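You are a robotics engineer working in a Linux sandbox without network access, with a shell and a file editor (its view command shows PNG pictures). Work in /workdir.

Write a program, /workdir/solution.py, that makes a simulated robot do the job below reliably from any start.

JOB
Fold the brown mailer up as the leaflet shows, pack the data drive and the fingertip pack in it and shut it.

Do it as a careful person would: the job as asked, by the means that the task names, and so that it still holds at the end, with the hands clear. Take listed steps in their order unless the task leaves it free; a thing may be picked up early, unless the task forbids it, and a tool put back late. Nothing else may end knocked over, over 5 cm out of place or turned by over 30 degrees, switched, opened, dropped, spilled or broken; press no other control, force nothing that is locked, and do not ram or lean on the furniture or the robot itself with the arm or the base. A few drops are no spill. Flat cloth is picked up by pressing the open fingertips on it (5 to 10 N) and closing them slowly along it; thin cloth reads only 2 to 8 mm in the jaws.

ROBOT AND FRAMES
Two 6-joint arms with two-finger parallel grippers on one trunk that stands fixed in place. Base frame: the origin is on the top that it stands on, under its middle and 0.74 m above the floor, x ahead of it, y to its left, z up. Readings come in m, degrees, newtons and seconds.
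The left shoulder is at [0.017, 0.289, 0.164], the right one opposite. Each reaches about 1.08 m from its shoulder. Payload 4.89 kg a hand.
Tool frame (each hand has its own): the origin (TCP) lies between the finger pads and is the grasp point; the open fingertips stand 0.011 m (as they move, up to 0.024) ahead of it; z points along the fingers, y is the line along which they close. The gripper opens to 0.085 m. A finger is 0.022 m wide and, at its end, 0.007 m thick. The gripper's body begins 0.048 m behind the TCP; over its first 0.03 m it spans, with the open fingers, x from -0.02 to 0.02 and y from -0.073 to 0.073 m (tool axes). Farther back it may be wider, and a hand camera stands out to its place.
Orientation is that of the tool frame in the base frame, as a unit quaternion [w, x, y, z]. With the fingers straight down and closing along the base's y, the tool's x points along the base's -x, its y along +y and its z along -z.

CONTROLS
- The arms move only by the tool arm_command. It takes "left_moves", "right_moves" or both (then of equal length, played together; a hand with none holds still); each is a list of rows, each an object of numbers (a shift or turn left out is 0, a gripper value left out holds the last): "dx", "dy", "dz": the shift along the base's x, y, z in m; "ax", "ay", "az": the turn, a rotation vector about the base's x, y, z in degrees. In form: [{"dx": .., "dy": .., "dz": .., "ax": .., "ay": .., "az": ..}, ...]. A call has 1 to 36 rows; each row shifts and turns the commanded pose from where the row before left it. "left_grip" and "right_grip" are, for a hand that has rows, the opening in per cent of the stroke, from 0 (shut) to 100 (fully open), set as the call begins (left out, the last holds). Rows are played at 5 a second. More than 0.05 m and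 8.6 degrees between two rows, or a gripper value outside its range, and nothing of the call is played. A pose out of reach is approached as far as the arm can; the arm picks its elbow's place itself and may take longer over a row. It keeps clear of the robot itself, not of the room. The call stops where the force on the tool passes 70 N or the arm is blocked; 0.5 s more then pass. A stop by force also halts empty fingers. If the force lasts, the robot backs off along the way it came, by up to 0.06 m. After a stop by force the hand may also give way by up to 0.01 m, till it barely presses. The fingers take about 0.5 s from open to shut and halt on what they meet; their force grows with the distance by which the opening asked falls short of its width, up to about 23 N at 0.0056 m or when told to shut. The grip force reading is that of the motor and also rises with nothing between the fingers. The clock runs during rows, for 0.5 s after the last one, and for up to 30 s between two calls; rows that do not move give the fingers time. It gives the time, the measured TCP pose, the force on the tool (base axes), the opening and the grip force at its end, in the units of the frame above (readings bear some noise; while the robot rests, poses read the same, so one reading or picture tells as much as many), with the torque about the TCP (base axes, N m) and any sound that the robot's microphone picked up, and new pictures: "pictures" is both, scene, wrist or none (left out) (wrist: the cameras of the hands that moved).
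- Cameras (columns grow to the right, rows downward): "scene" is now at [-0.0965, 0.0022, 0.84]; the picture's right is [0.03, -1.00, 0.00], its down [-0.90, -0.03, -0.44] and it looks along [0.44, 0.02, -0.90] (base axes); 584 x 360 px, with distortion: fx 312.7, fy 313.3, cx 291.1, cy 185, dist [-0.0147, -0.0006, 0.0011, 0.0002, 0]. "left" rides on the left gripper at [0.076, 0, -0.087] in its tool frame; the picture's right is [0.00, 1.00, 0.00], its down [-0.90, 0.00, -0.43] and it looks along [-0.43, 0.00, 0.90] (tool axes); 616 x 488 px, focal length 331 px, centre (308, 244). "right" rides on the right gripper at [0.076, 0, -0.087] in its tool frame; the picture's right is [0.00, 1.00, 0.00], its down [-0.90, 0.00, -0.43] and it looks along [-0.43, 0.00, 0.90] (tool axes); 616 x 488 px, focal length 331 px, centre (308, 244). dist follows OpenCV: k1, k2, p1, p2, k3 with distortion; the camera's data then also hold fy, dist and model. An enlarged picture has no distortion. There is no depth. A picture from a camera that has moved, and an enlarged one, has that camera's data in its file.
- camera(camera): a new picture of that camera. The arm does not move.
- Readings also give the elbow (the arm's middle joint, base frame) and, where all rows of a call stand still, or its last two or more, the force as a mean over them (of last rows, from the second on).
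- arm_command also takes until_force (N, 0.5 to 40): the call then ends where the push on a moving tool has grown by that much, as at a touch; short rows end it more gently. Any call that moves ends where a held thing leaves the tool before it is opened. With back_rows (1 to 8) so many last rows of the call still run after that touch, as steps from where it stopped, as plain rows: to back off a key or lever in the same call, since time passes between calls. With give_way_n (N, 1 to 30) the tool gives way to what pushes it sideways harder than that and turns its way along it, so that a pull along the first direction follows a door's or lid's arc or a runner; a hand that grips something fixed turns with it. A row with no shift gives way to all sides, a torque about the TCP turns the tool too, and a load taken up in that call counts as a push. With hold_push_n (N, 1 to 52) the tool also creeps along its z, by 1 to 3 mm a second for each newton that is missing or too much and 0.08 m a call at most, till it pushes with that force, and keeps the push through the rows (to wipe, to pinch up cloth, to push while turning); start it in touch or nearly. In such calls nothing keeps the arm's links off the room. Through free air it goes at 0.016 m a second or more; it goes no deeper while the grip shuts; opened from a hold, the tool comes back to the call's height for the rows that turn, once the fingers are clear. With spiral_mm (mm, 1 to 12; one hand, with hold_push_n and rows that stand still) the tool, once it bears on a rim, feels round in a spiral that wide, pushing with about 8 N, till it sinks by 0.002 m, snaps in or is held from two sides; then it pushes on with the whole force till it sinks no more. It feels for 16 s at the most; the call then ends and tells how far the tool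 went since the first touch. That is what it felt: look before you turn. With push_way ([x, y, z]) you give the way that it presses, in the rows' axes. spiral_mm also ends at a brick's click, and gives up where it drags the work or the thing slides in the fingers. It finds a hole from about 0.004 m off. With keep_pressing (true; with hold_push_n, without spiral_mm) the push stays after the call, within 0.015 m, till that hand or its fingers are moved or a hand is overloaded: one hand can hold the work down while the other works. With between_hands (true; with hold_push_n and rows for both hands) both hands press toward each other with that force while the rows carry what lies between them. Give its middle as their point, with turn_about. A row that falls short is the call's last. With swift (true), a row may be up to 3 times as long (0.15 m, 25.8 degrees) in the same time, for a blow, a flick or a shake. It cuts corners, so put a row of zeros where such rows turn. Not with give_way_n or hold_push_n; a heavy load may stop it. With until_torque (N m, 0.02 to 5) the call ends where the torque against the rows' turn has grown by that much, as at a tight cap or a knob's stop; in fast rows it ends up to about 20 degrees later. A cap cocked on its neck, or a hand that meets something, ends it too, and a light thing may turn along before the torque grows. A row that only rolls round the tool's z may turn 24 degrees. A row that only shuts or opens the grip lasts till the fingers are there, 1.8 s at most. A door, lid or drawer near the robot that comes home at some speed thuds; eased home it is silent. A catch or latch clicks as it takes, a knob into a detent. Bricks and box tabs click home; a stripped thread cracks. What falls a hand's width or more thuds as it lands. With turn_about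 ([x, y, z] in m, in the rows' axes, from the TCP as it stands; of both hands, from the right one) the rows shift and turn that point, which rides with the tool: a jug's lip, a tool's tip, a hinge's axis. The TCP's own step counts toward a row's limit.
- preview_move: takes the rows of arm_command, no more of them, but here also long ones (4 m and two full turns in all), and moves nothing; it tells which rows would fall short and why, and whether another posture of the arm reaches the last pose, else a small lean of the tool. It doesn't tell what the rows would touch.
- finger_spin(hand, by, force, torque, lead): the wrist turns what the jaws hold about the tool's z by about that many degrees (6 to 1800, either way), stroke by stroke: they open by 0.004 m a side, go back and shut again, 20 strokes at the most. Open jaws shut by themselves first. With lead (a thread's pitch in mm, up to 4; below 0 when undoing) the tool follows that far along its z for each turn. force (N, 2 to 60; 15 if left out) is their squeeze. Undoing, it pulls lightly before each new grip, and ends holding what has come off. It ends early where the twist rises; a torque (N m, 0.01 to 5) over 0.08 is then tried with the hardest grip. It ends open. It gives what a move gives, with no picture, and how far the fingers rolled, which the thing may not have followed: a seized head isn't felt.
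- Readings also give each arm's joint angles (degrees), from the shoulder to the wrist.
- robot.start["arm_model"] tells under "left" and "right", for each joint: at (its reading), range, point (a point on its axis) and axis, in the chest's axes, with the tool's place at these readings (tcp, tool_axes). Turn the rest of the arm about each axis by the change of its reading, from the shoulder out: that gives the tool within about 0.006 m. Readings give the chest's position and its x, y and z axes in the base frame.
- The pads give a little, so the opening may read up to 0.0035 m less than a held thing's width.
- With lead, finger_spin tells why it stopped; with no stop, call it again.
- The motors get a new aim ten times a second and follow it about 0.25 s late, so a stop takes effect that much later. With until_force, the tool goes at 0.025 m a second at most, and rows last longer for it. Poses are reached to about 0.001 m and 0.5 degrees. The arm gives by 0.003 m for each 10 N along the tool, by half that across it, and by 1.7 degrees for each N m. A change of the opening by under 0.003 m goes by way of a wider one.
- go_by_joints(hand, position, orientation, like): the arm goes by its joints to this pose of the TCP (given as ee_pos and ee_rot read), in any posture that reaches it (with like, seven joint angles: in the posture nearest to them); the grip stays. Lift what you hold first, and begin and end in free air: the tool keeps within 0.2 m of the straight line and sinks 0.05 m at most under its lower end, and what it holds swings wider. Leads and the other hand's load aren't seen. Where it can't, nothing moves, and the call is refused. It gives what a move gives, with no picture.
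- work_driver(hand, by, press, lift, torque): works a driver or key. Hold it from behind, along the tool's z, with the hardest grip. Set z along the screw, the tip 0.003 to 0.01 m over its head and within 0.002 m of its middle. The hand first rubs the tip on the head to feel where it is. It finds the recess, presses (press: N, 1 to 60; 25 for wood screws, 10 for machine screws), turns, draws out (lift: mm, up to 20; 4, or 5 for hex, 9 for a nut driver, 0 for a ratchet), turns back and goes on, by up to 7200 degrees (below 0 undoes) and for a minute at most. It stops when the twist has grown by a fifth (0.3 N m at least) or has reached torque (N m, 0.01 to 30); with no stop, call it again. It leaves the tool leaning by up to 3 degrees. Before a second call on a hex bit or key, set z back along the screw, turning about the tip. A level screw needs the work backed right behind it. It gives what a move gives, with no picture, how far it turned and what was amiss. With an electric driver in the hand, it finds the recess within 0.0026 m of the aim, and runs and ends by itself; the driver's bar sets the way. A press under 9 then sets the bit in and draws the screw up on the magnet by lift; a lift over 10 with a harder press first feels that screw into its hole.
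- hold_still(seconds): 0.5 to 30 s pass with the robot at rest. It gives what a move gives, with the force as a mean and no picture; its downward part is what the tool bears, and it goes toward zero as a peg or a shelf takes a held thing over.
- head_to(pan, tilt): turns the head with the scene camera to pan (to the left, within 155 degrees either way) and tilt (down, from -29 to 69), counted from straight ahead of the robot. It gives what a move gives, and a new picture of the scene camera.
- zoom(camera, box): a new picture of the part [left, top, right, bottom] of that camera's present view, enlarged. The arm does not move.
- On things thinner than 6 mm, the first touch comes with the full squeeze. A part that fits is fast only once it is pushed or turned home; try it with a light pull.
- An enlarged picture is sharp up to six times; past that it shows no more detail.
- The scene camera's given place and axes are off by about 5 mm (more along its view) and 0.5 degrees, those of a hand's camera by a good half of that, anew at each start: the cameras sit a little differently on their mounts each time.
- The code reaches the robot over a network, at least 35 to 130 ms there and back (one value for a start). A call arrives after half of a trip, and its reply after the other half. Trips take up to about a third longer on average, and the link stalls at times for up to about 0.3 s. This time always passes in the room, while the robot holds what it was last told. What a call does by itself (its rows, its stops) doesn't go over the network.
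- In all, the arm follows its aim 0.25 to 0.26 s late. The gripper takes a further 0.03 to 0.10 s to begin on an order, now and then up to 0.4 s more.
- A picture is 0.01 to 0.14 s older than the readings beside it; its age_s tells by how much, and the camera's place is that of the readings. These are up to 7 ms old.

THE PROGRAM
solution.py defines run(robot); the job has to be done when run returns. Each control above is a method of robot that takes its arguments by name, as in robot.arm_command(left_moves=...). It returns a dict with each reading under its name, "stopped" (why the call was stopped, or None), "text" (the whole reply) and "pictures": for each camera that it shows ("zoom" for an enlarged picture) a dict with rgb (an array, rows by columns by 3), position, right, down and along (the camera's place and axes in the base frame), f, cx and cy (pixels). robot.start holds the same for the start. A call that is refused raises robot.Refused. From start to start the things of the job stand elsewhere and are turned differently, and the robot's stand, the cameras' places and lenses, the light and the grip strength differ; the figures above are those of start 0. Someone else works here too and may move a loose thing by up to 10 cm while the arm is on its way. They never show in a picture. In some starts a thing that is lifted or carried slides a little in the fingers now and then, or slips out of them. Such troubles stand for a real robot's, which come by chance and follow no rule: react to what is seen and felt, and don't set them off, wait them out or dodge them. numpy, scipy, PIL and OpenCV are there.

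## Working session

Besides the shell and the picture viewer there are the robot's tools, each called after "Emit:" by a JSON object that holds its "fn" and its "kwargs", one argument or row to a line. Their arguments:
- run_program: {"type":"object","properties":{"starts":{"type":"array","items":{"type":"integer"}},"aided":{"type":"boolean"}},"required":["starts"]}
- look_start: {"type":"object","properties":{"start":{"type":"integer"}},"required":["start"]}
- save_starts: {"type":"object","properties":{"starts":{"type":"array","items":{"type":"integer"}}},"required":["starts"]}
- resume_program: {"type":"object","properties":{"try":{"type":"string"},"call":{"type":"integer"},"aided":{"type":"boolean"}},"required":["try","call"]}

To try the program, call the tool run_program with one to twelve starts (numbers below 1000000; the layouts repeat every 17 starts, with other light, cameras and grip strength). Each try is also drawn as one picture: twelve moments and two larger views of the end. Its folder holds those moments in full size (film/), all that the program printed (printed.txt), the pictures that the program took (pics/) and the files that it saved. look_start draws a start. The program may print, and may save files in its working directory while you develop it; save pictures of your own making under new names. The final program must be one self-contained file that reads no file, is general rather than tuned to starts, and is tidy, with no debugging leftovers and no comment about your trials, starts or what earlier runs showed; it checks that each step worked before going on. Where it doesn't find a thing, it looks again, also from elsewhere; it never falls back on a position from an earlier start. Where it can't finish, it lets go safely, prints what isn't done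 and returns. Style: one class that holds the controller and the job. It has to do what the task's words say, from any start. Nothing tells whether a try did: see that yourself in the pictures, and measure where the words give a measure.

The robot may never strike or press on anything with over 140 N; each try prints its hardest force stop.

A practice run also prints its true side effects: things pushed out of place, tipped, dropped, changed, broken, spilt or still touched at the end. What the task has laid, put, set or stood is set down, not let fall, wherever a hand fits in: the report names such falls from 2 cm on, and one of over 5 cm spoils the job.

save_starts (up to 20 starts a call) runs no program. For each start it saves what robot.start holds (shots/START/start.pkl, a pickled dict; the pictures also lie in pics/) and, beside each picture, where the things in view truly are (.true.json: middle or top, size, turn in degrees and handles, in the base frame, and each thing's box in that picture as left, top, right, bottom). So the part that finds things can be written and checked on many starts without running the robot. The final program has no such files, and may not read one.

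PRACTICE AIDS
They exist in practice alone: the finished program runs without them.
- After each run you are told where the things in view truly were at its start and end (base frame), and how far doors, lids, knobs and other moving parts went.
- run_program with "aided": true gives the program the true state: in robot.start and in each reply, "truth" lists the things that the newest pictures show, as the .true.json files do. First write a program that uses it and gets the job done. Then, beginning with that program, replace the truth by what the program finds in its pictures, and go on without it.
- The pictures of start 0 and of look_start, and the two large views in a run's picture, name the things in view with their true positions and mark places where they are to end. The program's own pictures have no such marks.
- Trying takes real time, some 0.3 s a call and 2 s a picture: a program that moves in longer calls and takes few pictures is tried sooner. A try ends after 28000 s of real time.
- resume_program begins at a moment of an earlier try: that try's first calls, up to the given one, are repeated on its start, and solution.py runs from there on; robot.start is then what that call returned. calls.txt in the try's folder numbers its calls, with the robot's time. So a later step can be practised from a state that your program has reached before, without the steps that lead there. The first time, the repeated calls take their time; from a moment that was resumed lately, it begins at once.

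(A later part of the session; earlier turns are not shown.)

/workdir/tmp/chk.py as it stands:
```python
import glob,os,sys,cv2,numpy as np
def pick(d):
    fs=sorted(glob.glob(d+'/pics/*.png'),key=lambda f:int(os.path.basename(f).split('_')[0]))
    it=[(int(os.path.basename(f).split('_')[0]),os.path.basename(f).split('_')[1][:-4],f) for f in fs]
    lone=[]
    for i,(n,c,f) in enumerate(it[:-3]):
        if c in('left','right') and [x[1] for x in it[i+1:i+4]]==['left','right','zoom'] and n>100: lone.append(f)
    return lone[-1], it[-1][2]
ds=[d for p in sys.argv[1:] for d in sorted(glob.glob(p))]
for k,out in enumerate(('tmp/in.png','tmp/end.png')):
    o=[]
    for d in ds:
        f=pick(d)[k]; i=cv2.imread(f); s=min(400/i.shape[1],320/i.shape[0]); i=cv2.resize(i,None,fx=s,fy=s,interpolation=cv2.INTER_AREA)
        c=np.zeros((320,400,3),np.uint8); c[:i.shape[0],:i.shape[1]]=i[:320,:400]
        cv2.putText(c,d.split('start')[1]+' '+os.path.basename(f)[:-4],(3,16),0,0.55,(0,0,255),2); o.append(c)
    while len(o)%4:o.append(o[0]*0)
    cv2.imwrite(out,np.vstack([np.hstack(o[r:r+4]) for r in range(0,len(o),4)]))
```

```bash
cd /workdir; sed -n 860,1280p solution.py
```

```text
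    def sweep(self, hand, pose_at, start, end, step, **options):
        return self.follow(hand, [pose_at(angle) for angle in span(start, end, step)], **options)

    def reach(self, hand, pose, step=40, count=None, **options):
        """Straight to a pose in the box frame."""
        return self.play({hand: line(self.aim[hand], to_base(self.place, pose), step, count)}, **options)

    def reach_both(self, goals, step=40, **options):
        """Both hands straight to poses in the base frame."""
        count = max(len(line(self.aim[hand], goal, step)) for hand, goal in goals.items())
        self.play({hand: line(self.aim[hand], goal, count=count) for hand, goal in goals.items()}, **options)

    def swing_both(self, goals, **options):
        count = max(len(swing(hand, self.aim[hand], goal)) for hand, goal in goals.items())
        self.play({hand: swing(hand, self.aim[hand], goal, count) for hand, goal in goals.items()}, **options)

    def swing_to(self, hand, pose, **options):
        """Through free air to a pose in the box frame."""
        self.play({hand: swing(hand, self.aim[hand], to_base(self.place, pose))}, **options)
        self.true_up(hand)

    def true_up(self, hand):
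        """Stops leave the robot's commanded pose a little off the one kept here; in free air that shows."""
        error = np.linalg.norm(self.measured(hand)[0] - self.aim[hand][0])
        if error > 2:
            self.aim[hand] = line(self.aim[hand], self.measured(hand), count=2)[int(error > 4)]

    def shift(self, hand, u, v, z, **options):
        return self.reach(hand, shifted(to_box(self.place, self.aim[hand]), u, v, z), **options)

    def withdraw(self, hand, distance, **options):
        self.play({hand: line(self.aim[hand], withdrawn(self.aim[hand], distance))}, **options)

    def grip(self, hand, gap, rest=0):
        self.play({hand: [self.aim[hand]] * 3}, gap, rest)

    def let_go(self, hand, distance=80):
        self.grip(hand, max(self.gap[hand], 50))
        self.withdraw(hand, distance)

    def holds(self, hand, width):
        return width - 8 < self.opening(hand) < width + 22

    def check_pinch(self, hand):
        if not 1 < self.opening(hand) < 6:
            raise RuntimeError(f'the {HAND[hand]} hand has no hold of the card')

    def pinch(self, hand, pose):
        """Feel the way in along the fingers to a pose in the box frame, and shut the jaws on the card."""
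        if self.reach(hand, pose, until_force=8):
            raise RuntimeError(f'the {HAND[hand]} hand meets the card too early')
        self.grip(hand, 0, rest=1)
        self.check_pinch(hand)

    def carry(self, hands, goal):
        """Slide the mailer, which these hands hold, to the place goal."""
        places = [self.place] + sliding(self.place, goal, 12, 4)
        self.play({hand: [to_base(place, to_box(self.place, self.aim[hand])) for place in places] for hand in hands},
                  rest=1)
        self.place = goal
        for hand in hands:
            self.check_pinch(hand)

    # ------------------------------------------------------------ finding ways

    def spheres(self, hand, pose=None):
        return np.vstack(arm_model(hand, pose or self.aim[hand], self.gap[hand])[1])

    def obstacles(self, mailer=None, besides=None):
        """The standing panels of the mailer (as it is, unless given) and the things that lie about."""
        plates = [plate for name, plate in (mailer or mailer_plates(self.place, self.fold)).items()
                  if name[0] not in ('ear', 'top', 'inner') and plate_corners(plate)[:, 2].max() > 10]
        return plates + [item_plates(name, place)[name] for name, place in self.items.items()
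                         if name != besides and name not in self.packed]

    def way(self, hand, goal):
        return route(hand, self.aim[hand], goal, 85, self.spheres(-hand), self.obstacles(), self.edge)

    def travel(self, hand, goal, gap=None):
        """Round whatever is in the way to a pose in the base frame."""
        path = self.way(hand, goal)
        if path is None:
            raise RuntimeError(f'the {HAND[hand]} arm finds no free way')
        self.play({hand: path}, gap)

    def park(self, hand):
        """Out of the way; nearer the middle if the mailer bars the arm's way to the usual place."""
        goal = parked(hand)
        self.travel(hand, goal if self.way(hand, goal) else shifted(goal, 0, -hand * 200, 0), gap=85)
        self.true_up(hand)

    def clear_hands(self):
        """Let go of the card, back out along the fingers and park. Till the table is found they are clear anyway."""
        if self.edge is None:
            return
        busy = [hand for hand in HAND if np.linalg.norm(self.aim[hand][0] - parked(hand)[0]) > 10]
        busy.sort(key=lambda hand: 1 < self.opening(hand) < 6)
        for hand in busy:
            try:
                if self.opening(hand) > 1:
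                    self.grip(hand, min(self.opening(hand) + 25, 85))
                back = withdrawn(self.aim[hand], 70)
                if back[0][2] < 320 and sphere_gap(self.spheres(hand, back), self.spheres(-hand)) > 20:
                    self.withdraw(hand, 70)
            except RuntimeError:
                self.shift(hand, 0, 0, 30)
        for hand in sorted(busy, key=lambda hand: self.way(hand, parked(hand)) is None):
            self.park(hand)

    # ------------------------------------------------------------ looking

    def make_view(self, camera, picture):
        rgb = picture['rgb'].astype(np.float32)
        if camera not in self.white:
            pixels = rgb[::4, ::4].reshape(-1, 3)
            self.white[camera] = np.median(pixels[pixels.min(1) >= np.percentile(pixels.min(1), 80)], 0)
        dist = picture.get('dist')
        view = corrected(dict(camera=camera, position=np.array(picture['position']) * 1000,
                              axes=np.c_[picture['right'], picture['down'], picture['along']],
                              focal=vec(picture['f'], picture.get('fy', picture['f'])),
                              centre=vec(picture['cx'], picture['cy']) - 0.5,
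                              dist=np.zeros(5) if dist is None else dist, rgb=rgb / self.white[camera]),
                         self.camera_error[camera])
        view['clear'] = clear_of(view, np.vstack([MAST[:4]] + [self.spheres(hand) for hand in HAND]))
        return view

    def view(self, camera):
        return self.make_view(camera, self.robot.camera(camera=camera)['pictures'][camera])

    def zoom(self, points, margin):
        """The scene camera's enlarged view of points, with a margin in mm."""
        pixels, scale = project(self.scene, points)
        size = vec(*self.scene['rgb'].shape[1::-1])
        low, high = pixels.min(0) - margin / scale.mean(), pixels.max(0) + margin / scale.mean()
        half = size / 2 * np.clip(((high - low) / size).max(), 0.17, 0.95)
        middle = np.clip((low + high) / 2, half, size - half)
        box = [int(value) for value in (*(middle - half), *(middle + half))]
        return self.make_view('scene', self.robot.zoom(camera='scene', box=box)['pictures']['zoom'])

    def zoom_on(self, place):
        return self.zoom(vec(*place[:2], 0)[None], 130)

    def look(self, hands=(), doubts=(), loose=(('wall', BACK),)):
        """Find the mailer's place anew, and tell how far that is from the old one.

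        Each doubt lists other angles that some creases may have; those that the pictures bear out go into fold.
        So do the angles that are measured for the loose creases.
        """
        corners = np.vstack([plate_corners(plate) for plate in mailer_plates(self.place, self.fold).values()])
        hand_views = [self.view(HAND[hand]) for hand in hands]
        for margin in (30, 160):
            views = [self.zoom(corners, margin)] + hand_views
            share, place, seen = locate_mailer(views, self.place, self.fold)
            for others in doubts:
                fits = [overlap(views, place, {**seen, **other}) for other in others]
                if max(fits) > overlap(views, place, seen) + 3:
                    self.fold.update(others[int(np.argmax(fits))])
                    share, place, seen = locate_mailer(views, place, self.fold)
            if share > 0.45:
                if share > 0.8:
                    self.fold.update({crease: seen[crease] for crease in loose if crease in seen})
                moved, self.place = place - self.place, place
                return np.linalg.norm(moved[:2]) + 3 * abs(moved[2])
        raise RuntimeError('the mailer is not seen')

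    def check_place(self, hands=()):
        if self.look(hands) > 15:
            raise RuntimeError('the mailer is not where it was')

    def survey(self, again):
        """Find the blank, the table's edge and the things; the blank's outline also trues up the cameras."""
        self.call('head_to', pan=0, tilt=63 if again else 66)
        self.camera_error = dict.fromkeys(self.camera_error, np.zeros(6))
        views = []
        for x, y, lean, yaw in ((380, 150, 22, 0), (440, 300, 0, 90)):
            self.swing_both({hand: overview(hand, x, y + 50 * again, lean, yaw) for hand in HAND}, gap=85, rest=2)
            views += [self.view(HAND[hand]) for hand in HAND]
        self.scene = self.make_view('scene', self.robot.camera(camera='scene')['pictures']['scene'])
        views.append(self.zoom(np.array([(x, y, 0.) for x in (-40, 470) for y in (-420, 420)]), 0))
        found, _ = search_place(views[-1], mailer_probes(views[-1], self.place, {}), np.arange(60, 450, 10),
                                np.arange(-320, 321, 10), np.arange(-180, 180, 4))
        cameras = list(self.camera_error)

        def model(values):
            errors = dict(zip(cameras, values[3:].reshape(3, 6)))
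            return [corrected(view, errors[view['camera']]) for view in views], mailer_plates(values[:3], {})

        spread = [50, 50, 20, 4, 4, 8, 0.5, 0.5, 0.5] + [3, 3, 4, 0.3, 0.3, 0.3] * 2
        values, share = fit_outline(model, np.r_[found, np.zeros(18)], spread, 'brown', (30, 18, 8, 3, 3))
        if share < 0.7:
            raise RuntimeError('the flat blank is not seen')
        views = model(values)[0]
        self.place, self.camera_error = values[:3], dict(zip(cameras, values[3:].reshape(3, 6)))
        self.edge = table_edge(views[-1])
        for name in ITEMS:
            self.spot_item(name, views)
        self.swing_both({hand: parked(hand) for hand in HAND})
        for name in ITEMS:
            if name not in self.items:
                self.find_item(name)

    def spot_item(self, name, views, last=None, least=0.8):
        """Look for a thing in views, near its last place or anywhere on the table; tell whether it is there."""
        if last is None:
            xs, ys = np.arange(-50, self.edge, 6), np.arange(-660, 661, 6)
        else:
            xs, ys = (middle + np.arange(-130, 131, 4) for middle in last[:2])
        for face_up, needed in ((True, least), (False, max(least, 0.75))):
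            probes = item_probes(name, face_up)
            results = [search_place(view, probes, xs, ys, np.arange(-90, 90, 10)) for view in views]
            place, score = max(results, key=lambda result: result[1])
            if score >= needed:
                break
        else:
            return False
        views = [view for view, result in zip(views, results)
                 if result[1] > score - 0.15 and np.linalg.norm(result[0][:2] - place[:2]) < 15]
        self.items[name] = fit_outline(lambda x: (views, item_plates(name, x)), place, [10, 10, 10], ITEMS[name][1],
                                       (6, 3))[0]
        return True

    def find_item(self, name):
        """Look for a thing where it was, then all over the table from one vantage after the other.

        If no view shows it plainly, the best of them all will do.
        """
        last = self.items.get(name)
        if last is not None and self.spot_item(name, [self.zoom_on(last)], last):
            return
        side = LEFT if last is None or last[1] > 0 else RIGHT
        vantages = [(400, 200, 22, 0), (440, 520, 20, 0), (420, 400, 20, 110), (440, 60, 5, 0), (360, 330, 35, 0)]
        if last is not None and abs(last[1]) > 380:
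            vantages.insert(0, vantages.pop(1))
        views = []
        for hand, vantage in itertools.product((side, -side), vantages):
            if not self.way(hand, overview(hand, *vantage)):
                continue
            self.travel(hand, overview(hand, *vantage), gap=85)
            half = np.array([(x, hand * y, 0.) for x in (-40, self.edge) for y in (-50, 600)])
            views += [self.view(HAND[hand]), self.zoom(half, 0)]
            self.park(hand)
            if self.spot_item(name, views[-2:]):
                return
        if not self.spot_item(name, views, least=0.55):
            raise RuntimeError(f'the {name} is not seen')

    # ------------------------------------------------------------ moving the things

    def grasps(self, start, into_box):
        """Ways to grasp a thing at start, the safest first, each with the room (mm) that the arm has to keep.

        The grasp leans along the thing's length, alike at both ends of the way so that the thing is set down flat.
        Only on the way to a spot on the table may the jaws come at it askew, and turn it as they shut.
        """
        if into_box:
            leans = (25, 0), (20, 0), (30, 0), (15, 0), (35, -8), (40, -16), (40, 0), (45, -24)
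            rounds = (8, 0), (0, 0)
        else:
            leans = (25, 0), (10, 0), (35, 0), (45, 0), (55, 0), (35, 18), (48, 18)
            rounds = [*itertools.product((8, 0), (0, 12, -12, 24, -24)), (0, 32), (0, -32)]
        own = LEFT if start[1] > 0 else RIGHT
        for (room, skew), hand, (lean, offset), spin, flip in itertools.product(
                rounds, (own, -own), leans, (180, 0), (0, 180)):
            grasp = lean, spin, offset, skew
            pick = item_grasp(start + vec(0, 0, flip), 2, *grasp)
            if arm_model(hand, pick, 85)[0] and not any(alike(pick, tried) for tried in self.tried_grasps):
                yield room, dict(hand=hand, flip=flip, grasp=grasp, pick=pick)

    def plan_transfer(self, name, goals, height, mailer=None):
        """A way to take a thing at this height to one of the places in goals: on the table, or in the given mailer."""
        start, width = self.items[name], ITEMS[name][2]
        surface = CARD if mailer else 0
        plates = self.obstacles(mailer, besides=name)
        body = rods(*[(vec(-35, y, 10), vec(35, y, 10), 12, 4) for y in (-16, 16)])
        for room, plan in self.grasps(start, into_box=bool(mailer)):
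            hand, pick, grasp = plan['hand'], plan['pick'], plan['grasp'][:3]
            held = item_grasp(vec(0, 0, 0), 2, *grasp)
            load = np.c_[held[1].inv().apply(body[:, :3] - held[0]), body[:, 3]]
            for x, y, z in ((430, 320, 260), (540, 450, 330), (380, 600, 330), (600, 200, 400)):
                aside = vec(x, -hand * y, z), parked(-hand)[1]
                around = self.spheres(-hand, aside), plates, self.edge
                if (path_clearance(hand, column(pick, (85, 40, 0)), 85, *around) < room
                        or not route(hand, parked(hand), shifted(pick, 0, 0, 70), 85, *around)):
                    continue
                for goal in goals:
                    put = item_grasp(goal, surface + 2, *grasp)
                    if path_clearance(hand, column(put, (85, 50, 25, 0)), width + 8, *around) < room / 2:
                        continue
                    carry = route(hand, shifted(pick, 0, 0, height), shifted(put, 0, 0, height - surface),
                                  width, *around, load)
                    if carry and all(pose[0][0] < max(self.edge - 15, pick[0][0]) for pose in carry):
                        return dict(plan, aside=aside, height=height, carry=carry, put=put, goal=goal)
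        return None

    def close_on(self, name, plan):
        """Take a last look at a thing from just above it, feel the way down round it, and shut the jaws."""
        hand, planned = plan['hand'], self.items[name]

        def grasp(z):
            yaw = planned[2] + wrap(self.items[name][2] - planned[2], 180) + plan['flip']
            return item_grasp(vec(*self.items[name][:2], yaw), z, *plan['grasp'])

        self.tried_grasps.append(plan['pick'])
        self.travel(-hand, plan['aside'])
        self.travel(hand, grasp(72), gap=85)
        there = self.spot_item(name, [self.view(HAND[hand]), self.zoom_on(planned)], planned, 0.4)
        moved = self.items[name] - planned
        if not there or np.linalg.norm(moved[:2]) > 20 or abs(wrap(moved[2], 180)) > 12:
            raise RuntimeError(f'the {name} is not where it was')
        self.play({hand: [grasp(z) for z in (72, 50, 25)]})
        if self.play({hand: line(self.aim[hand], grasp(2), 5)}, until_force=8):
            self.play({hand: column(self.aim[hand], (20, 40))})
            raise RuntimeError(f'a finger meets something on the way down to the {name}')
        for gap in (ITEMS[name][2] + 16, ITEMS[name][2] + 5):
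            self.play({hand: column(grasp(2), (0, 0))}, gap)
        self.grip(hand, 0, rest=1)

    def transfer(self, name, plan):
        """Carry a thing along a plan. If the way is barred, it is taken back and set down where it lay."""
        hand, width = plan['hand'], ITEMS[name][2]

        def check_hold():
            if not self.holds(hand, width):
                raise RuntimeError(f'the {name} is not in the jaws')

        def lower(pose):
            self.play({hand: line(self.aim[hand], shifted(pose, 0, 0, -3), 10)}, until_force=5, carrying=True)
            return self.aim[hand][0][2] - pose[0][2]

        self.close_on(name, plan)
        pick = self.aim[hand]
        lift = column(pick, span(0, plan['height'], 15))
        try:
            for path in (lift, plan['carry']):
                check_hold()
                self.play({hand: path}, carrying=True)
            check_hold()
            if lower(plan['put']) > 28:
                raise RuntimeError(f'the {name} caught on something on its way down')
            self.items[name] = plan['goal']
        except RuntimeError:
            if self.holds(hand, width):
                way = [pick, *lift, *plan['carry'], plan['put']]
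                self.play({hand: way[nearest_on(way, self.aim[hand])[0]:0:-1] + lift[:1]}, carrying=True)
                lower(pick)
            raise
        finally:
            self.grip(hand, min(max(self.opening(hand), width) + 10, 85))
            rise = max(plan['height'] + 28 - self.aim[hand][0][2], 35)
            self.play({hand: column(self.aim[hand], span(0, rise, 15))})

    def relocate(self, name):
        """Set a thing down at a spot that is clear of the blank's sweep and easy to pick from."""
        side = LEFT if self.items[name][1] > 0 else RIGHT
        spots = [vec(x, side * y, yaw)
                 for y in (405, 370) for x in (min(self.edge - 62, 300), 265) for yaw in (0, -side * 25)]
        others = [place for other, place in self.items.items() if other != name]
        spots = [spot for spot in spots if all(np.linalg.norm(spot[:2] - place[:2]) > 100 for place in others)]
        plan = spots and self.plan_transfer(name, spots, 20)
        if not plan:
            raise RuntimeError(f'no hand can take the {name} where it lies')
        self.transfer(name, plan)
        self.park(plan['hand'])
        self.park(-plan['hand'])
        self.find_item(name)

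    def plan_packing(self, name, place, fold):
        """The way into the free half of the box that stands at place."""
        sides = [LEFT, RIGHT] if self.items[name][1] > 0 else [RIGHT, LEFT]
        for _, v in self.packed.values():
            sides = [-np.sign(v)]
        goals = [place + rz(place[2]).apply((-4, side * 35, 0)) for side in sides]
        return self.plan_transfer(name, goals, 85, mailer_plates(place, fold))

    def look_inside(self, name):
        """Tell whether a thing lies in the box."""
        hand = max(HAND, key=lambda hand: np.linalg.norm(self.aim[hand][0] - parked(hand)[0]) - self.aim[hand][0][2])
        self.park(-hand)
        self.travel(hand, overview(hand, self.place[0] + 120, hand * self.place[1] + 20, 22, 0), gap=85)
        found = inside_box(self.view(HAND[hand]), self.place, name)
        self.park(hand)
        if found is not None:
            self.packed[name] = found
        return found is not None

    def pack(self, name, again):
        self.square_up()
        if again:
            if self.look_inside(name):
                return
            self.find_item(name)
        plan = self.plan_packing(name, self.place, self.fold)
        if not plan:
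            self.relocate(name)
            plan = self.plan_packing(name, self.place, self.fold)
        if not plan:
            raise RuntimeError(f'no way is found to take the {name} into the box')
        self.transfer(name, plan)
        if not self.look_inside(name):
            raise RuntimeError(f'the {name} is not seen in the box')

    # ------------------------------------------------------------ the flat blank and its end walls

    def corner_fingers(self, side, place, room, heights):
        """A finger of each hand at opposite corners of the blank, in the base frame.

        It is lower where the card sags over the table's edge, and leans more where it is near its own shoulder.
        """
        goals = {}
        for hand in HAND:
            corner = to_base(place, (vec(-hand * side * 76, hand * 180, 0), DOWN))[0]
            sag = np.clip((corner[0] - self.edge - 20) / 4, 0, 5)
            least = np.interp(np.hypot(corner[0] - 60, corner[1] - 420 * hand), [170, 270], [30, 10])
            for lean in np.arange(least, 38, 2):
                goals[hand] = to_base(place, corner_finger(hand, side, room, heights[hand] - sag, lean))
                if clearance(hand, goals[hand], 0, MAST[-1:], [], self.edge) > 0:
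                    break
        return goals

    def plan_turn(self):
```

```bash
cd /workdir; sed -n 1280,1692p solution.py
```

```text
    def plan_turn(self):
        """Which side's ears to hang over the table's edge, the blank's places on its way there, and what is in the way.

        A blank that lies near a shoulder is slid toward the middle before it is turned.
        """
        plans = []
        for side, offset, slide in itertools.product((LEFT, RIGHT), (90, 60, 30, 0), (0, 0.6, 1)):
            goal = vec(self.edge - 63, -side * offset, -90 * side)
            if not all(arm_model(-end * side, to_base(goal, ear_pinch(end, side, angle, away)), 30)[0]
                       for end in (FRONT, BACK) for angle, away in ((0, 60), (30, 70), (45, 0), (90, 0), (135, 0))):
                continue
            between = self.place + slide * vec(self.edge - 110 - self.place[0], -self.place[1], 0)
            places = sliding(self.place, between) + sliding(between, goal)
            room, gaps = 20, dict.fromkeys(self.items, 25)
            for place in [self.place] + places[::-4]:
                fingers = self.corner_fingers(side, place, 6, dict.fromkeys(HAND, 5))
                for hand in HAND:
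                    other = self.spheres(-hand, fingers[-hand])
                    room = min(room, clearance(hand, fingers[hand], 0, other, [], self.edge))
                plates = mailer_plates(place, {}).values()
                for name, lies in self.items.items():
                    rim = rz(lies[2]).apply(ring(*ITEMS[name][0][:2], 2)) + vec(*lies[:2], 0)
                    gaps[name] = min(gaps[name], *(plate_distance(plate, rim).min() for plate in plates))
            in_way = [name for name, gap in gaps.items() if gap < 4]
            score = (room + 20 * min(room, 0) + sum(gaps.values()) / 4 - 25 * len(in_way) - 15 * slide
                     - abs(goal[2] - self.place[2]) / 8)
            plans.append((score, side, places, in_way))
        return max(plans, key=lambda plan: plan[0])[1:]

    def turn_blank(self):
        """Slide the blank, caged between two fingers, until the ears of one side hang over the table's edge."""
        side, places, in_way = self.plan_turn()
        self.first_side, goal = side, places[-1]
        if near(self.place, goal, 10, 4):
            return goal
        for name in ITEMS:
            if name in in_way or not self.plan_packing(name, self.packing_place(), FORMED):
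                self.find_item(name)
                self.relocate(name)
                self.check_place(HAND)

        def fingers_to(room, z, **options):
            self.reach_both(self.corner_fingers(side, self.place, room, dict.fromkeys(HAND, z)), **options)

        self.swing_both(self.corner_fingers(side, self.place, 12, dict.fromkeys(HAND, 80)), gap=0)
        self.check_place(HAND)
        fingers_to(12, 6)
        fingers_to(12, -2, step=3, rest=1)
        fingers_to(1.5, -0.3, step=3, rest=1)
        heights = dict.fromkeys(HAND, -0.3)
        for stretch in np.array_split(places, len(places) // 8 + 1):
            steps = [self.corner_fingers(side, place, 1.5, heights) for place in stretch]
            self.play({hand: [step[hand] for step in steps] for hand in HAND})
            self.place = stretch[-1]
            for hand in HAND:
                position, push = self.measured(hand)[0], self.force(hand)[2]
                if position[0] < self.edge:
                    above = position[2] - self.aim[hand][0][2] + heights[hand] + 0.3
                    change = max(push - 2, 0) / 2.7 if push > 1.5 else -above
                    heights[hand] = np.clip(heights[hand] + 0.7 * change, -2.5, 1.5)
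        fingers_to(6, 4)
        fingers_to(10, 120)
        return goal

    def fold_end_walls(self, again):
        """Pinch an ear of each end wall and fold the wall far over, so that it springs back to upright."""
        self.look(HAND, WALL_DOUBTS if again else ())
        flat = not any(self.fold.get(('wall', end)) for end in (FRONT, BACK))
        goal = self.turn_blank() if flat else self.place
        side = self.first_side
        hands = {BACK: side, FRONT: -side}
        above = {hand: (vec(end * 150, side * 200, 180), pointing((0, -0.4 * side, -1), (end, 0, 0)))
                 for end, hand in hands.items()}
        self.swing_both({hand: to_base(self.place, pose) for hand, pose in above.items()})
        self.look()
        if not near(self.place, goal, 14, 5):
            raise RuntimeError('the blank is not at the edge of the table')
        angles = {end: self.fold.get(('wall', end), 0) for end in hands}

        def pinches(least, away):
            return {hand: to_base(self.place, ear_pinch(end, side, max(angles[end], least), away))
                    for end, hand in hands.items()}

        def fold(end, angle):
            self.sweep(hands[end], lambda a: ear_pinch(end, side, a), angles[end], angle, 6, rest=1)
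            angles[end] = self.fold['wall', end] = angle
            self.check_pinch(hands[end])

        self.reach_both(pinches(30, 70), gap=30)
        self.reach_both(pinches(0, 60))
        self.reach_both(pinches(0, 0), step=15, rest=1)
        self.reach_both(pinches(0, 0), gap=0, rest=2)
        for hand in HAND:
            self.check_pinch(hand)
        self.check_place()
        for end, seconds, after in ((FRONT, 6, 40), (BACK, 5, 76)):
            fold(end, 135)
            self.wait(seconds)
            fold(end, after)
        self.carry(HAND, vec(self.edge - 73, np.clip(goal[1], -30, 30), -90 * side))
        self.let_go(side, 70)
        self.overfold_back_wall(side)
        fold(FRONT, 75)
        self.let_go(-side, 70)
        self.fold.update({('wall', FRONT): 80, ('wall', BACK): 85, 'lid': 0})
        self.look(doubts=WALL_DOUBTS)
        if self.fold['wall', FRONT] < 60 or self.fold['wall', BACK] < 70:
            raise RuntimeError('the end walls do not stand')

    def overfold_back_wall(self, hand):
        """The lid's weight pulls the back wall down, so it is pushed further over than a pinch can take it.

        The hard last part of the push goes straight down, so that the mailer doesn't slide away from it.
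        """
        start = back_wall_push(hand, 68, 12)
        self.swing_to(hand, shifted(start, -30, hand * 150, 30), gap=0)
        self.reach(hand, start)
        self.sweep(hand, lambda a: back_wall_push(hand, a), 68, 138, 5)
        self.shift(hand, 0, 0, -24.5, step=4, rest=1)
        self.wait(8)
        self.sweep(hand, lambda a: back_wall_push(hand, a), 143, 78, 5)
        self.shift(hand, -20, hand * 190, 60)

    # ------------------------------------------------------------ the side walls

    def packing_place(self):
        return vec(self.edge - 95, 0, 0)

    def hold_front_wall(self, hand):
        angle = self.fold['wall', FRONT]
        self.shift(hand, 0, 0, 50)
        self.swing_to(hand, front_wall_pinch(hand, angle, 80), gap=60)
        self.check_place()
        self.pinch(hand, front_wall_pinch(hand, angle))
        self.sweep(hand, lambda a: front_wall_pinch(hand, a), angle, 89, 7.5, rest=1)
        self.fold['wall', FRONT] = 89
        self.check_place()

    def square_up(self):
        """Find the open box, and slide it back to its place if it has left it."""
        self.look(HAND)
        off = self.place - self.packing_place()
        if not -10 < off[0] < 28 or abs(off[1]) > 12 or abs(off[2]) > 5:
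            hand = LEFT if off[1] > 0 else RIGHT
            self.hold_front_wall(hand)
            self.carry([hand], self.packing_place())
            self.let_go(hand)
            self.park(hand)
            self.look(HAND)

    def fold_ear(self, end, side):
        """Push an ear far over, so that it springs back to square."""
        wall, start = self.fold['wall', end], -25 if end == BACK else -5
        first = ear_push(end, side, start, wall, 8)
        outside = shifted(first, end * (22 if end == BACK else 6), 0, 0)
        self.swing_to(side, shifted(outside, 0, side * 80, 60), gap=0)
        self.reach(side, outside)
        self.reach(side, first, step=10)
        self.sweep(side, lambda a: ear_push(end, side, a, wall), start, 153, 7, rest=1)
        self.wait(6)
        self.sweep(side, lambda a: ear_push(end, side, a, wall), 153, 65, 10)
        self.shift(side, 0, side * 50, 50)
        self.fold['ear', end, side] = 89

    def right_back_wall(self, side):
        """Push the lid's wing forward, so that the back ear lies low enough for the side wall to roll over it."""
        def at(u, up=0):
            return touching((u, side * 122, 145 + up), (-1, 0, 0), leaning(side, 0, 10))

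        self.swing_to(side, shifted(at(-110, 60), 0, side * 70, 0), gap=0)
        self.reach(side, at(-135, 40))
        self.reach(side, at(-130))
        self.reach(side, at(-56), step=12, rest=3)
        self.reach(side, at(-95), step=4)
        self.shift(side, 0, side * 80, 0)
        self.fold['wall', BACK] = 86

    def roll_side(self, side):
        """Raise the outer wall from below, then roll the inner wall over the ears between the closing fingers."""
        self.clicks = 0
        self.swing_to(side, (vec(30, side * 290, 60), from_side(side, 70)), gap=0)
        self.reach(side, (vec(30, side * 285, -50), from_side(side, 100)))
        self.reach(side, side_wall_push(side, 0, 25))
        self.sweep(side, lambda a: side_wall_push(side, a), 0, 90, 6, rest=1)
        self.wait(3)
        self.shift(side, 0, 0, 15, count=2, gap=50)
        first, inward = (50, 4) if self.fold.get(('inner', side)) else (80, 0)
        self.reach(side, shifted(side_roll(side, 0, first), 0, -side * inward, 0), count=5, gap=first, rest=1)
        self.fold.update(side_angles(side, 90, 88, 92))
        for gap, start, end, bias in ((first, 0, 90, inward), (55, 90, 122, inward), (38, 122, 146, 0)):
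            self.sweep(side, lambda bend: shifted(side_roll(side, bend, gap), 0, -side * bias, 0), start, end, 7,
                       gap=gap, rest=1)
            if self.opening(side) > gap + 5 or np.linalg.norm(self.force(side)) > 13:
                break
        else:
            self.squeeze_side(side)
        self.grip(side, min(self.opening(side) + 28, 85))
        self.withdraw(side, 90)

    def squeeze_side(self, side):
        """Bring the tabs over the floor into their slots. Where they stick, rocking the jaws eases them on."""
        for gap in (38, 28, 19):
            self.reach(side, side_squeeze(side, gap), count=3, gap=gap, rest=1)
        self.reach(side, side_squeeze(side, max(self.opening(side) - 9, 10)), count=3, gap=0, rest=2)
        for _ in range(5):
            if self.opening(side) < 11:
                break
            gap = max(self.opening(side) - 6, 10)
            self.follow(side, [side_squeeze(side, gap, tilt) for tilt in (-3, -6, -3, 0, 3, 6, 6, 3, 0)], rest=1)
        self.reach(side, side_squeeze(side, max(self.opening(side), 10)), rest=1)
        self.grip(side, 8, rest=2)
        self.grip(side, 12)

    def seat_tabs(self, side):
        """Press on the wall's top until both tabs have clicked home; tell whether the wall stays locked."""
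        for v in (103, 101, 105):
            top = touching((-15, side * v, 66), UP, from_side(side, 0, 15))
            self.reach(side, shifted(top, 0, 0, 14), gap=0)
            self.reach(side, shifted(top, 0, 0, -9), step=3, rest=3)
            self.reach(side, top, step=4)
            self.shift(side, 0, 0, 50)
            self.shift(side, 30, side * 60, 80)
            if not self.side_locked(side):
                return False
            if self.clicks >= 2:
                break
        return True

    def side_locked(self, side):
        self.look(doubts=[side_doubts(side)])
        return self.fold['outer', side] > 80

    def close_side(self, side, again):
        """One hand holds the box by its front wall and turns this side to the table's edge; the other folds."""
        holder = -side
        if again or side != self.first_side:
            self.look(HAND, [side_doubts(side)] if again else ())
        self.hold_front_wall(holder)
        if self.fold['outer', side] < 80:
            self.carry([holder], vec(self.edge - 83, 0, -50 * side))
            self.look()
            for _ in range(3):
                for end in (BACK, FRONT):
                    if self.fold.get(('ear', end, side), 0) < 60:
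                        self.fold_ear(end, side)
                self.look(HAND, [[{('ear', end, side): angle} for angle in (-15, 10, 35)] for end in (BACK, FRONT)])
                if min(self.fold['ear', end, side] for end in (BACK, FRONT)) > 60:
                    break
            else:
                raise RuntimeError('an ear is not folded in')
            if again or side == self.first_side:
                self.right_back_wall(side)
            self.roll_side(side)
            if not (self.side_locked(side) and self.seat_tabs(side)):
                raise RuntimeError('the side wall springs open again')
            self.fold['wall', BACK] = 89
            self.park(side)
        self.carry([holder], vec(self.edge - 83, 30 * side, 0) if side == self.first_side else self.packing_place())
        self.let_go(holder)
        self.park(holder)

    # ------------------------------------------------------------ the lid

    def hold_tuck(self, hand, depth):
        pinch = tuck_pinch(hand, depth)
        self.swing_to(hand, withdrawn(pinch, depth + 30), gap=80)
        self.check_place()
        self.pinch(hand, pinch)
        self.check_place()

    def fold_wing(self, side):
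        """One hand holds the lid by its tuck flap; the other folds the wing far over, so that it stays square."""
        self.square_up()
        self.hold_tuck(-side, 66)
        start = wing_push(side, -5, 12)
        self.swing_to(side, shifted(start, 30, side * 20, 110), gap=0)
        self.reach(side, shifted(start, 0, 0, 70))
        self.reach(side, start)
        self.sweep(side, lambda a: wing_push(side, a), -5, 160, 8, rest=1)
        self.wait(6)
        self.sweep(side, lambda a: wing_push(side, a), 160, 70, 12)
        self.shift(side, 20, side * 20, 90)
        self.fold['wing', side] = 92
        self.park(side)
        self.let_go(-side, 90)
        self.park(-side)
        self.look(HAND, [[{('wing', side): angle} for angle in (0, 30, 55)]])
        if self.fold['wing', side] < 80:
            raise RuntimeError('the wing is not folded in')

    def crease_tuck(self, hand):
        """Fold the tuck flap only to square: its spring against the front wall is what holds the lid shut."""
        self.hold_tuck(hand, 38)
        self.sweep(hand, lambda a: tuck_pinch(hand, 38, min(a, 18), max(a - 18, 0.3 * a)), 0, 122, 6, rest=1)
        self.wait(4)
        self.sweep(hand, lambda a: tuck_pinch(hand, 38, 6 + (a - 56) / 4, a), 104, 56, 6)
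        self.let_go(hand, 60)
        self.fold.update(lid=3, tuck=58)

    def find_lid(self, hands):
        self.look(hands, LID_DOUBTS, loose=('lid', 'tuck'))

    def shut_lid(self, again):
        """One hand steers the tuck flap in behind the front wall while the other backs the box."""
        self.fold.setdefault('tuck', 0)
        if again:
            if self.fold['lid'] < 68:
                self.fold.update(lid=self.fold['lid'] / 2, tuck=min(self.fold['tuck'], 62))
            self.find_lid(HAND)
        if self.fold['lid'] < 12:
            self.square_up()
        pusher = LEFT if self.place[1] > 12 else RIGHT
        if self.fold['tuck'] < 40:
            self.crease_tuck(pusher)
            self.find_lid([-pusher])
            if self.fold['tuck'] < 40:
                raise RuntimeError('the tuck flap is not folded')
        if self.fold['lid'] < 68:
            self.tuck_in(pusher, -pusher)
        else:
            self.swing_to(pusher, shifted(lid_press(pusher, 81), 0, 0, 60), gap=LID_GAP)
            self.reach(pusher, lid_press(pusher, 81), step=5)
        self.sweep(pusher, lambda a: lid_press(pusher, a), 81, 91, 1.2, rest=1)
        self.wait(8)
        self.fold.update(lid=89, tuck=91)
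        self.shift(pusher, 0, 0, 8, step=4)
        self.shift(pusher, 0, 0, 72)
        self.park(pusher)
        self.wait(5)
        self.find_lid(HAND)
        if self.fold['lid'] < 84:
            raise RuntimeError('the lid does not stay shut')

    def tuck_in(self, pusher, backer):
        """The front finger first bends the flap down, so that the rear one lies behind the lid and drives it.

        On a lid that already leans, that push would slide the box, so it waits for the backer.
        """
        def bent(lid):
            return np.interp(lid, [55, 66, 73], [110, 115, 112])

        def push_on(low, high):
            stretch = [angles for angles in way if low < angles[0] <= high]
            if stretch:
                self.follow(pusher, [tuck_push(pusher, *angles) for angles in stretch], rest=1)
                self.fold.update(lid=stretch[-1][0] - 4, tuck=stretch[-1][1])

        first = lid, tuck = min(self.fold['lid'] + 1, 60), self.fold['tuck'] - 2
        way = [first] if lid < 18 or lid > 35 else list(np.linspace(first, (35, tuck + 35 - lid), 10))
        lid, tuck = way[-1]
        way += [(lid, angle) for angle in span(tuck, bent(lid), 5)] + [(a, bent(a)) for a in span(lid, 74, 1.5)]
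        self.swing_to(pusher, shifted(tuck_push(pusher, *first, 40), 50, 0, 30), gap=LID_GAP)
        self.reach(pusher, tuck_push(pusher, *first, 25))
        self.check_place([backer])
        self.reach(pusher, tuck_push(pusher, *first))
        push_on(-90, 34)
        stop = touching((-68, backer * 25, 45), (-1, 0, 0), leaning(backer, -4, 14), 85)
        self.travel(backer, to_base(self.place, shifted(stop, -15, backer * 70, 190)), gap=85)
        self.reach(backer, shifted(stop, -12, backer * 15, 80))
        self.reach(backer, shifted(stop, -12, 0, 0))
        self.reach(backer, stop, step=4)
        pressed = max(53, lid)
        push_on(34, pressed)
        lag = {hand: rz(-self.place[2]).apply(self.measured(hand)[0] - self.aim[hand][0])[0] for hand in HAND}
        self.place = self.place + vec(*cs(self.place[2]), 0) * (lag[backer] - lag[pusher] - 1.5)
        push_on(pressed, 75)
        self.sweep(pusher, lambda a: lid_press(pusher, a), 73.5, 81, 0.7, rest=1)
        self.fold.update(lid=80, tuck=96)
        self.reach(backer, shifted(stop, -12, 0, 0))
        self.reach(backer, shifted(stop, -12, backer * 40, 190))
        self.park(backer)

    # ------------------------------------------------------------ the whole job

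    def steps(self):
        """What is to be done, the method that does it (told whether it is a repeat), and how often it may be tried."""
        return [
            ('finding the blank and the things', self.survey, 3),
            ('folding the front and back walls', self.fold_end_walls, 8),
            ('closing the first side wall', lambda again: self.close_side(self.first_side, again), 7),
            ('closing the second side wall', lambda again: self.close_side(-self.first_side, again), 7),
            *[(f'packing the {name}', lambda again, name=name: self.pack(name, again), 8) for name in ITEMS],
            *[(f'folding the {HAND[side]} wing', lambda again, side=side: self.fold_wing(side), 4) for side in HAND],
            ('shutting the lid', self.shut_lid, 5),
        ]

    def attempt(self, title, step, tries):
        blocks = 0
        for number in range(tries):
            try:
                if number:
                    self.clear_hands()
                step(number > 0)
                return True
            except Exception as setback:
                print(f'While {title}: {setback}')
                blocks += 'blocked' in str(setback)
                if blocks > 1:
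                    break
        return False

    def run(self):
        steps = self.steps()
        for number, (title, step, tries) in enumerate(steps):
            if not self.attempt(title, step, tries):
                self.attempt('letting go', lambda again: self.clear_hands(), 1)
                print('Not done:', ', '.join(title for title, _, _ in steps[number:]))
                return
        print('The mailer is folded, packed and shut.')


def run(robot):
    MailerJob(robot).run()
```

```bash
cd /workdir; python tmp/chk.py 'runs/059_*'; for s in 1042 1045 1035 1034; do echo == $s; cat runs/059_start$s/printed.txt; grep -n -i -E 'left the tool|stop' runs/059_start$s/calls.txt | cut -c1-200 | tail -8; done; head -5 runs/059_start1045/calls.txt | cut -c1-250
```

```text
== 1042
While packing the data drive: stopped in row 6 (right hand): the held thing left the tool; the commanded pose is now the measured one
The mailer is folded, packed and shut.
== 1045
While packing the data drive: stopped in row 20 (right hand): the held thing left the tool; the commanded pose is now the measured one
The mailer is folded, packed and shut.
== 1035
While packing the data drive: the data drive caught on something on its way down
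The mailer is folded, packed and shut.
== 1034
While packing the data drive: a finger meets something on the way down to the data drive
The mailer is folded, packed and shut.
1 1.1 s head_to
2 5.5 s arm_command
3 5.5 s camera
4 5.6 s camera
5 10.4 s arm_command
```

View /workdir/tmp/in.png

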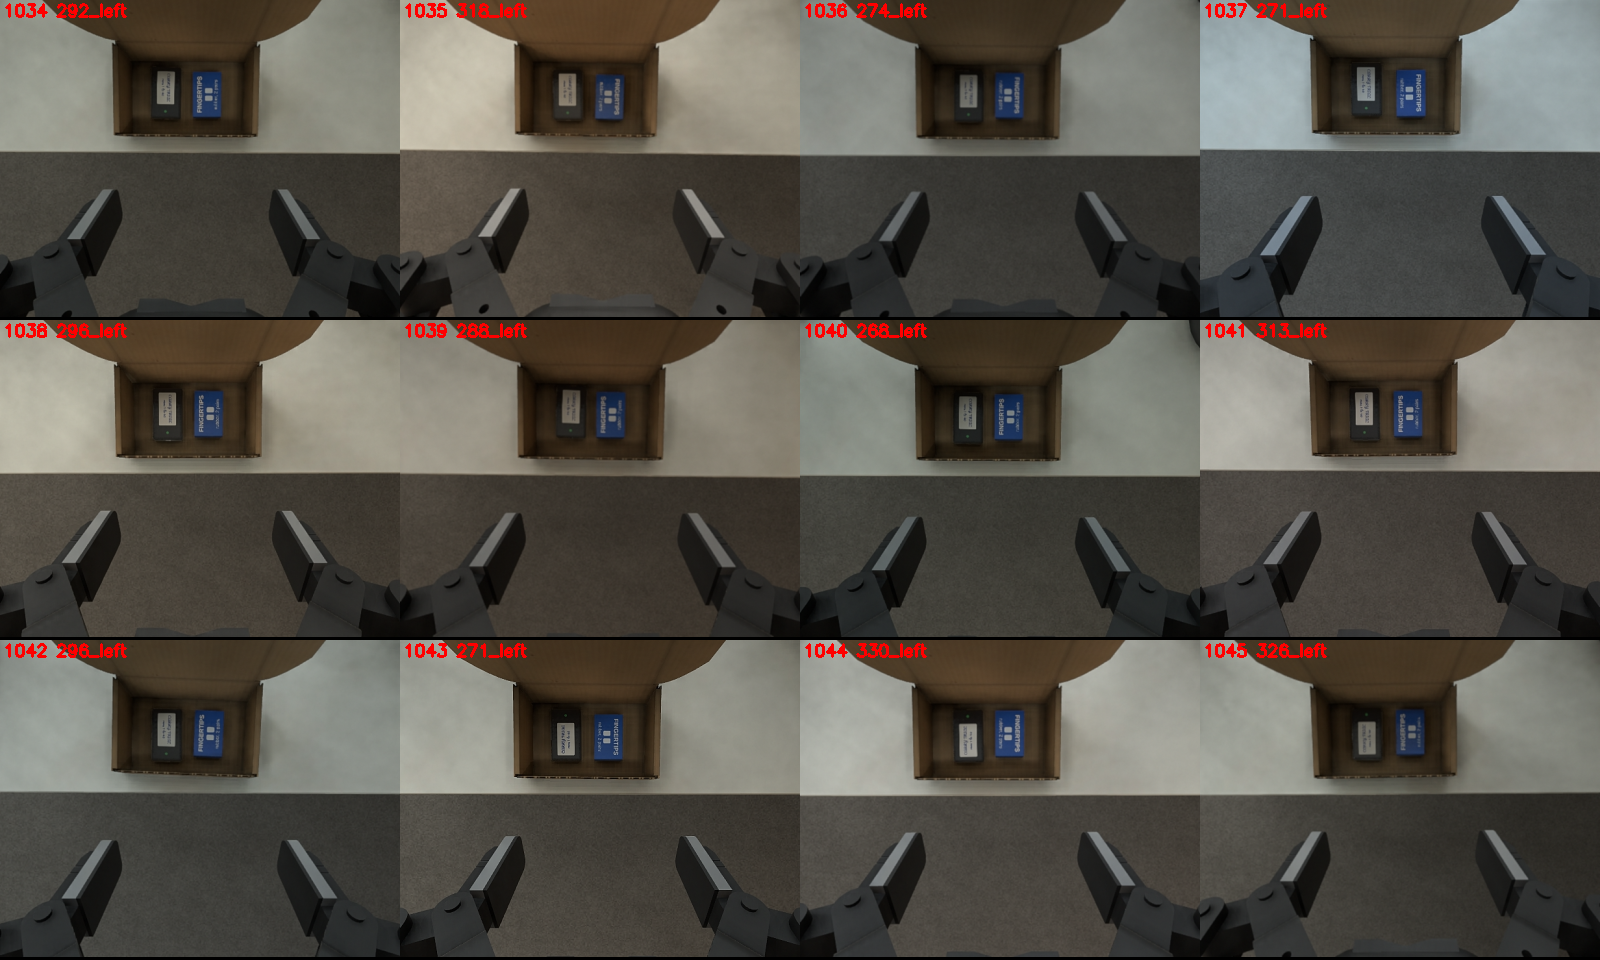

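View /workdir/tmp/end.png

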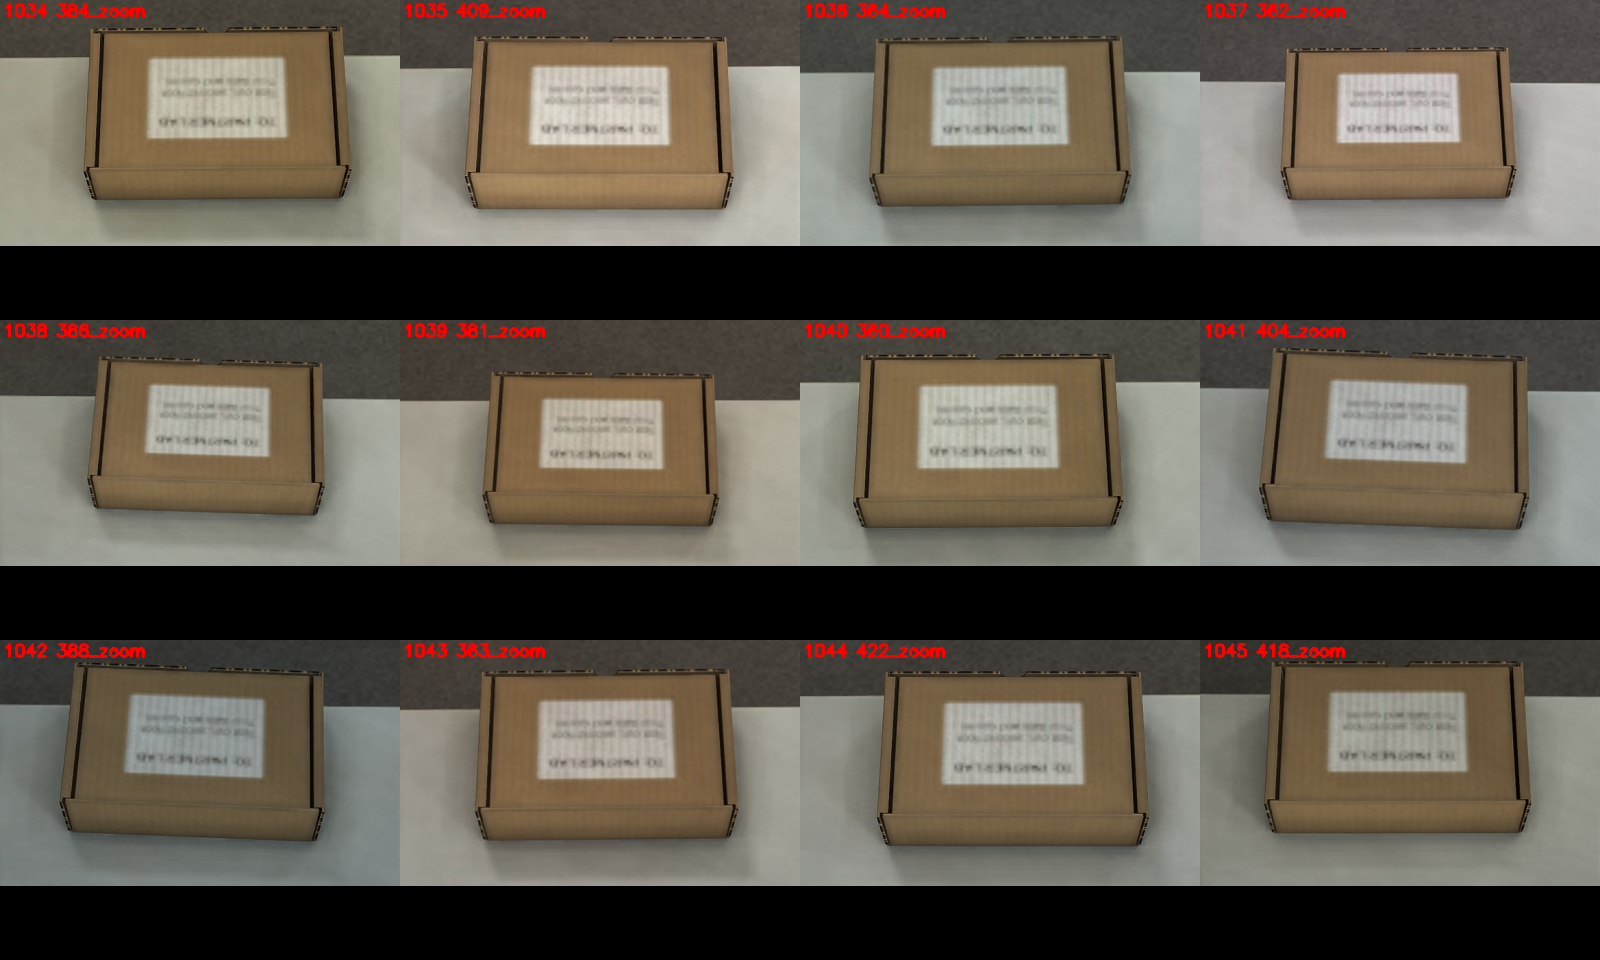

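```bash
cd /workdir; cat runs/058_*/printed.txt runs/059_*/printed.txt | cut -c1-110 | sort | uniq -c; for d in 058_start1026 058_start1028 059_start1042 059_start1045 059_start1035; do echo $d; ls runs/$d/pics/*.png | xargs -n1 basename | sed 's/.png//' | awk -F_ '$1>=215 && $1<=352' | tr '\n' ' '; echo; done; cmp solution.py runs/059_start1045/solution.py && cmp solution.py runs/058_start1022/solution.py && echo identical; grep -n -E 'open\(|truth|pickle|imwrite' solution.py; python -m pyflakes solution.py 2>&1 | head
```

```text
     24 The mailer is folded, packed and shut.
      1 While folding the front and back walls: the blank is not at the edge of the table
      1 While folding the front and back walls: the data drive is not where it was
      1 While packing the data drive: a finger meets something on the way down to the data drive
      1 While packing the data drive: stopped in row 10 (right hand): the held thing left the tool; the commanded pose
      1 While packing the data drive: stopped in row 20 (right hand): the held thing left the tool; the commanded pose
      2 While packing the data drive: stopped in row 6 (right hand): the held thing left the tool; the commanded pose 
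      1 While packing the data drive: the data drive caught on something on its way down
      2 While packing the fingertip pack: the fingertip pack is not where it was
058_start1026
220_left 221_right 222_zoom 227_right 228_zoom 243_left 244_right 245_zoom 248_left 250_zoom 252_right 253_zoom 259_left 260_zoom 276_zoom 280_right 281_zoom 296_right 298_left 299_right 300_zoom 305_left 306_zoom 321_left 323_left 324_right 325_zoom 327_zoom 330_zoom 343_left 344_right 345_zoom 346_left 347_right 348_zoom 350_zoom 
058_start1028
215_zoom 220_zoom 222_zoom 239_left 240_right 241_zoom 265_zoom 272_zoom 279_left 280_right 281_zoom 286_right 287_zoom 300_left 301_right 302_zoom 306_right 308_zoom 311_right 312_zoom 326_right 328_left 329_right 330_zoom 334_left 335_zoom 350_left 352_left 
059_start1042
220_left 221_right 222_zoom 226_right 227_zoom 241_left 242_right 243_zoom 246_right 249_zoom 251_right 252_zoom 256_right 257_zoom 271_right 273_left 274_right 275_zoom 280_left 281_zoom 296_left 298_left 299_right 300_zoom 302_zoom 305_zoom 318_left 319_right 320_zoom 321_left 322_right 323_zoom 325_zoom 329_zoom 341_left 342_right 343_zoom 344_left 345_right 346_zoom 349_zoom 352_zoom 
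059_start1045
238_zoom 244_zoom 252_left 253_right 254_zoom 259_right 260_zoom 273_left 274_right 275_zoom 279_left 281_zoom 285_right 286_zoom 302_right 304_left 305_right 306_zoom 310_left 311_zoom 326_left 328_left 329_right 330_zoom 332_zoom 336_zoom 348_left 349_right 350_zoom 351_left 352_right 
059_start1035
220_left 221_right 222_zoom 226_right 227_zoom 248_left 249_right 250_zoom 254_zoom 258_zoom 263_left 264_right 265_zoom 268_left 271_zoom 273_right 274_zoom 278_right 279_zoom 293_right 295_left 296_right 297_zoom 301_left 302_zoom 318_left 320_left 321_right 322_zoom 324_zoom 327_zoom 340_left 341_right 342_zoom 343_left 344_right 345_zoom 347_zoom 350_zoom 
identical
python3.13: No module named pyflakes
```

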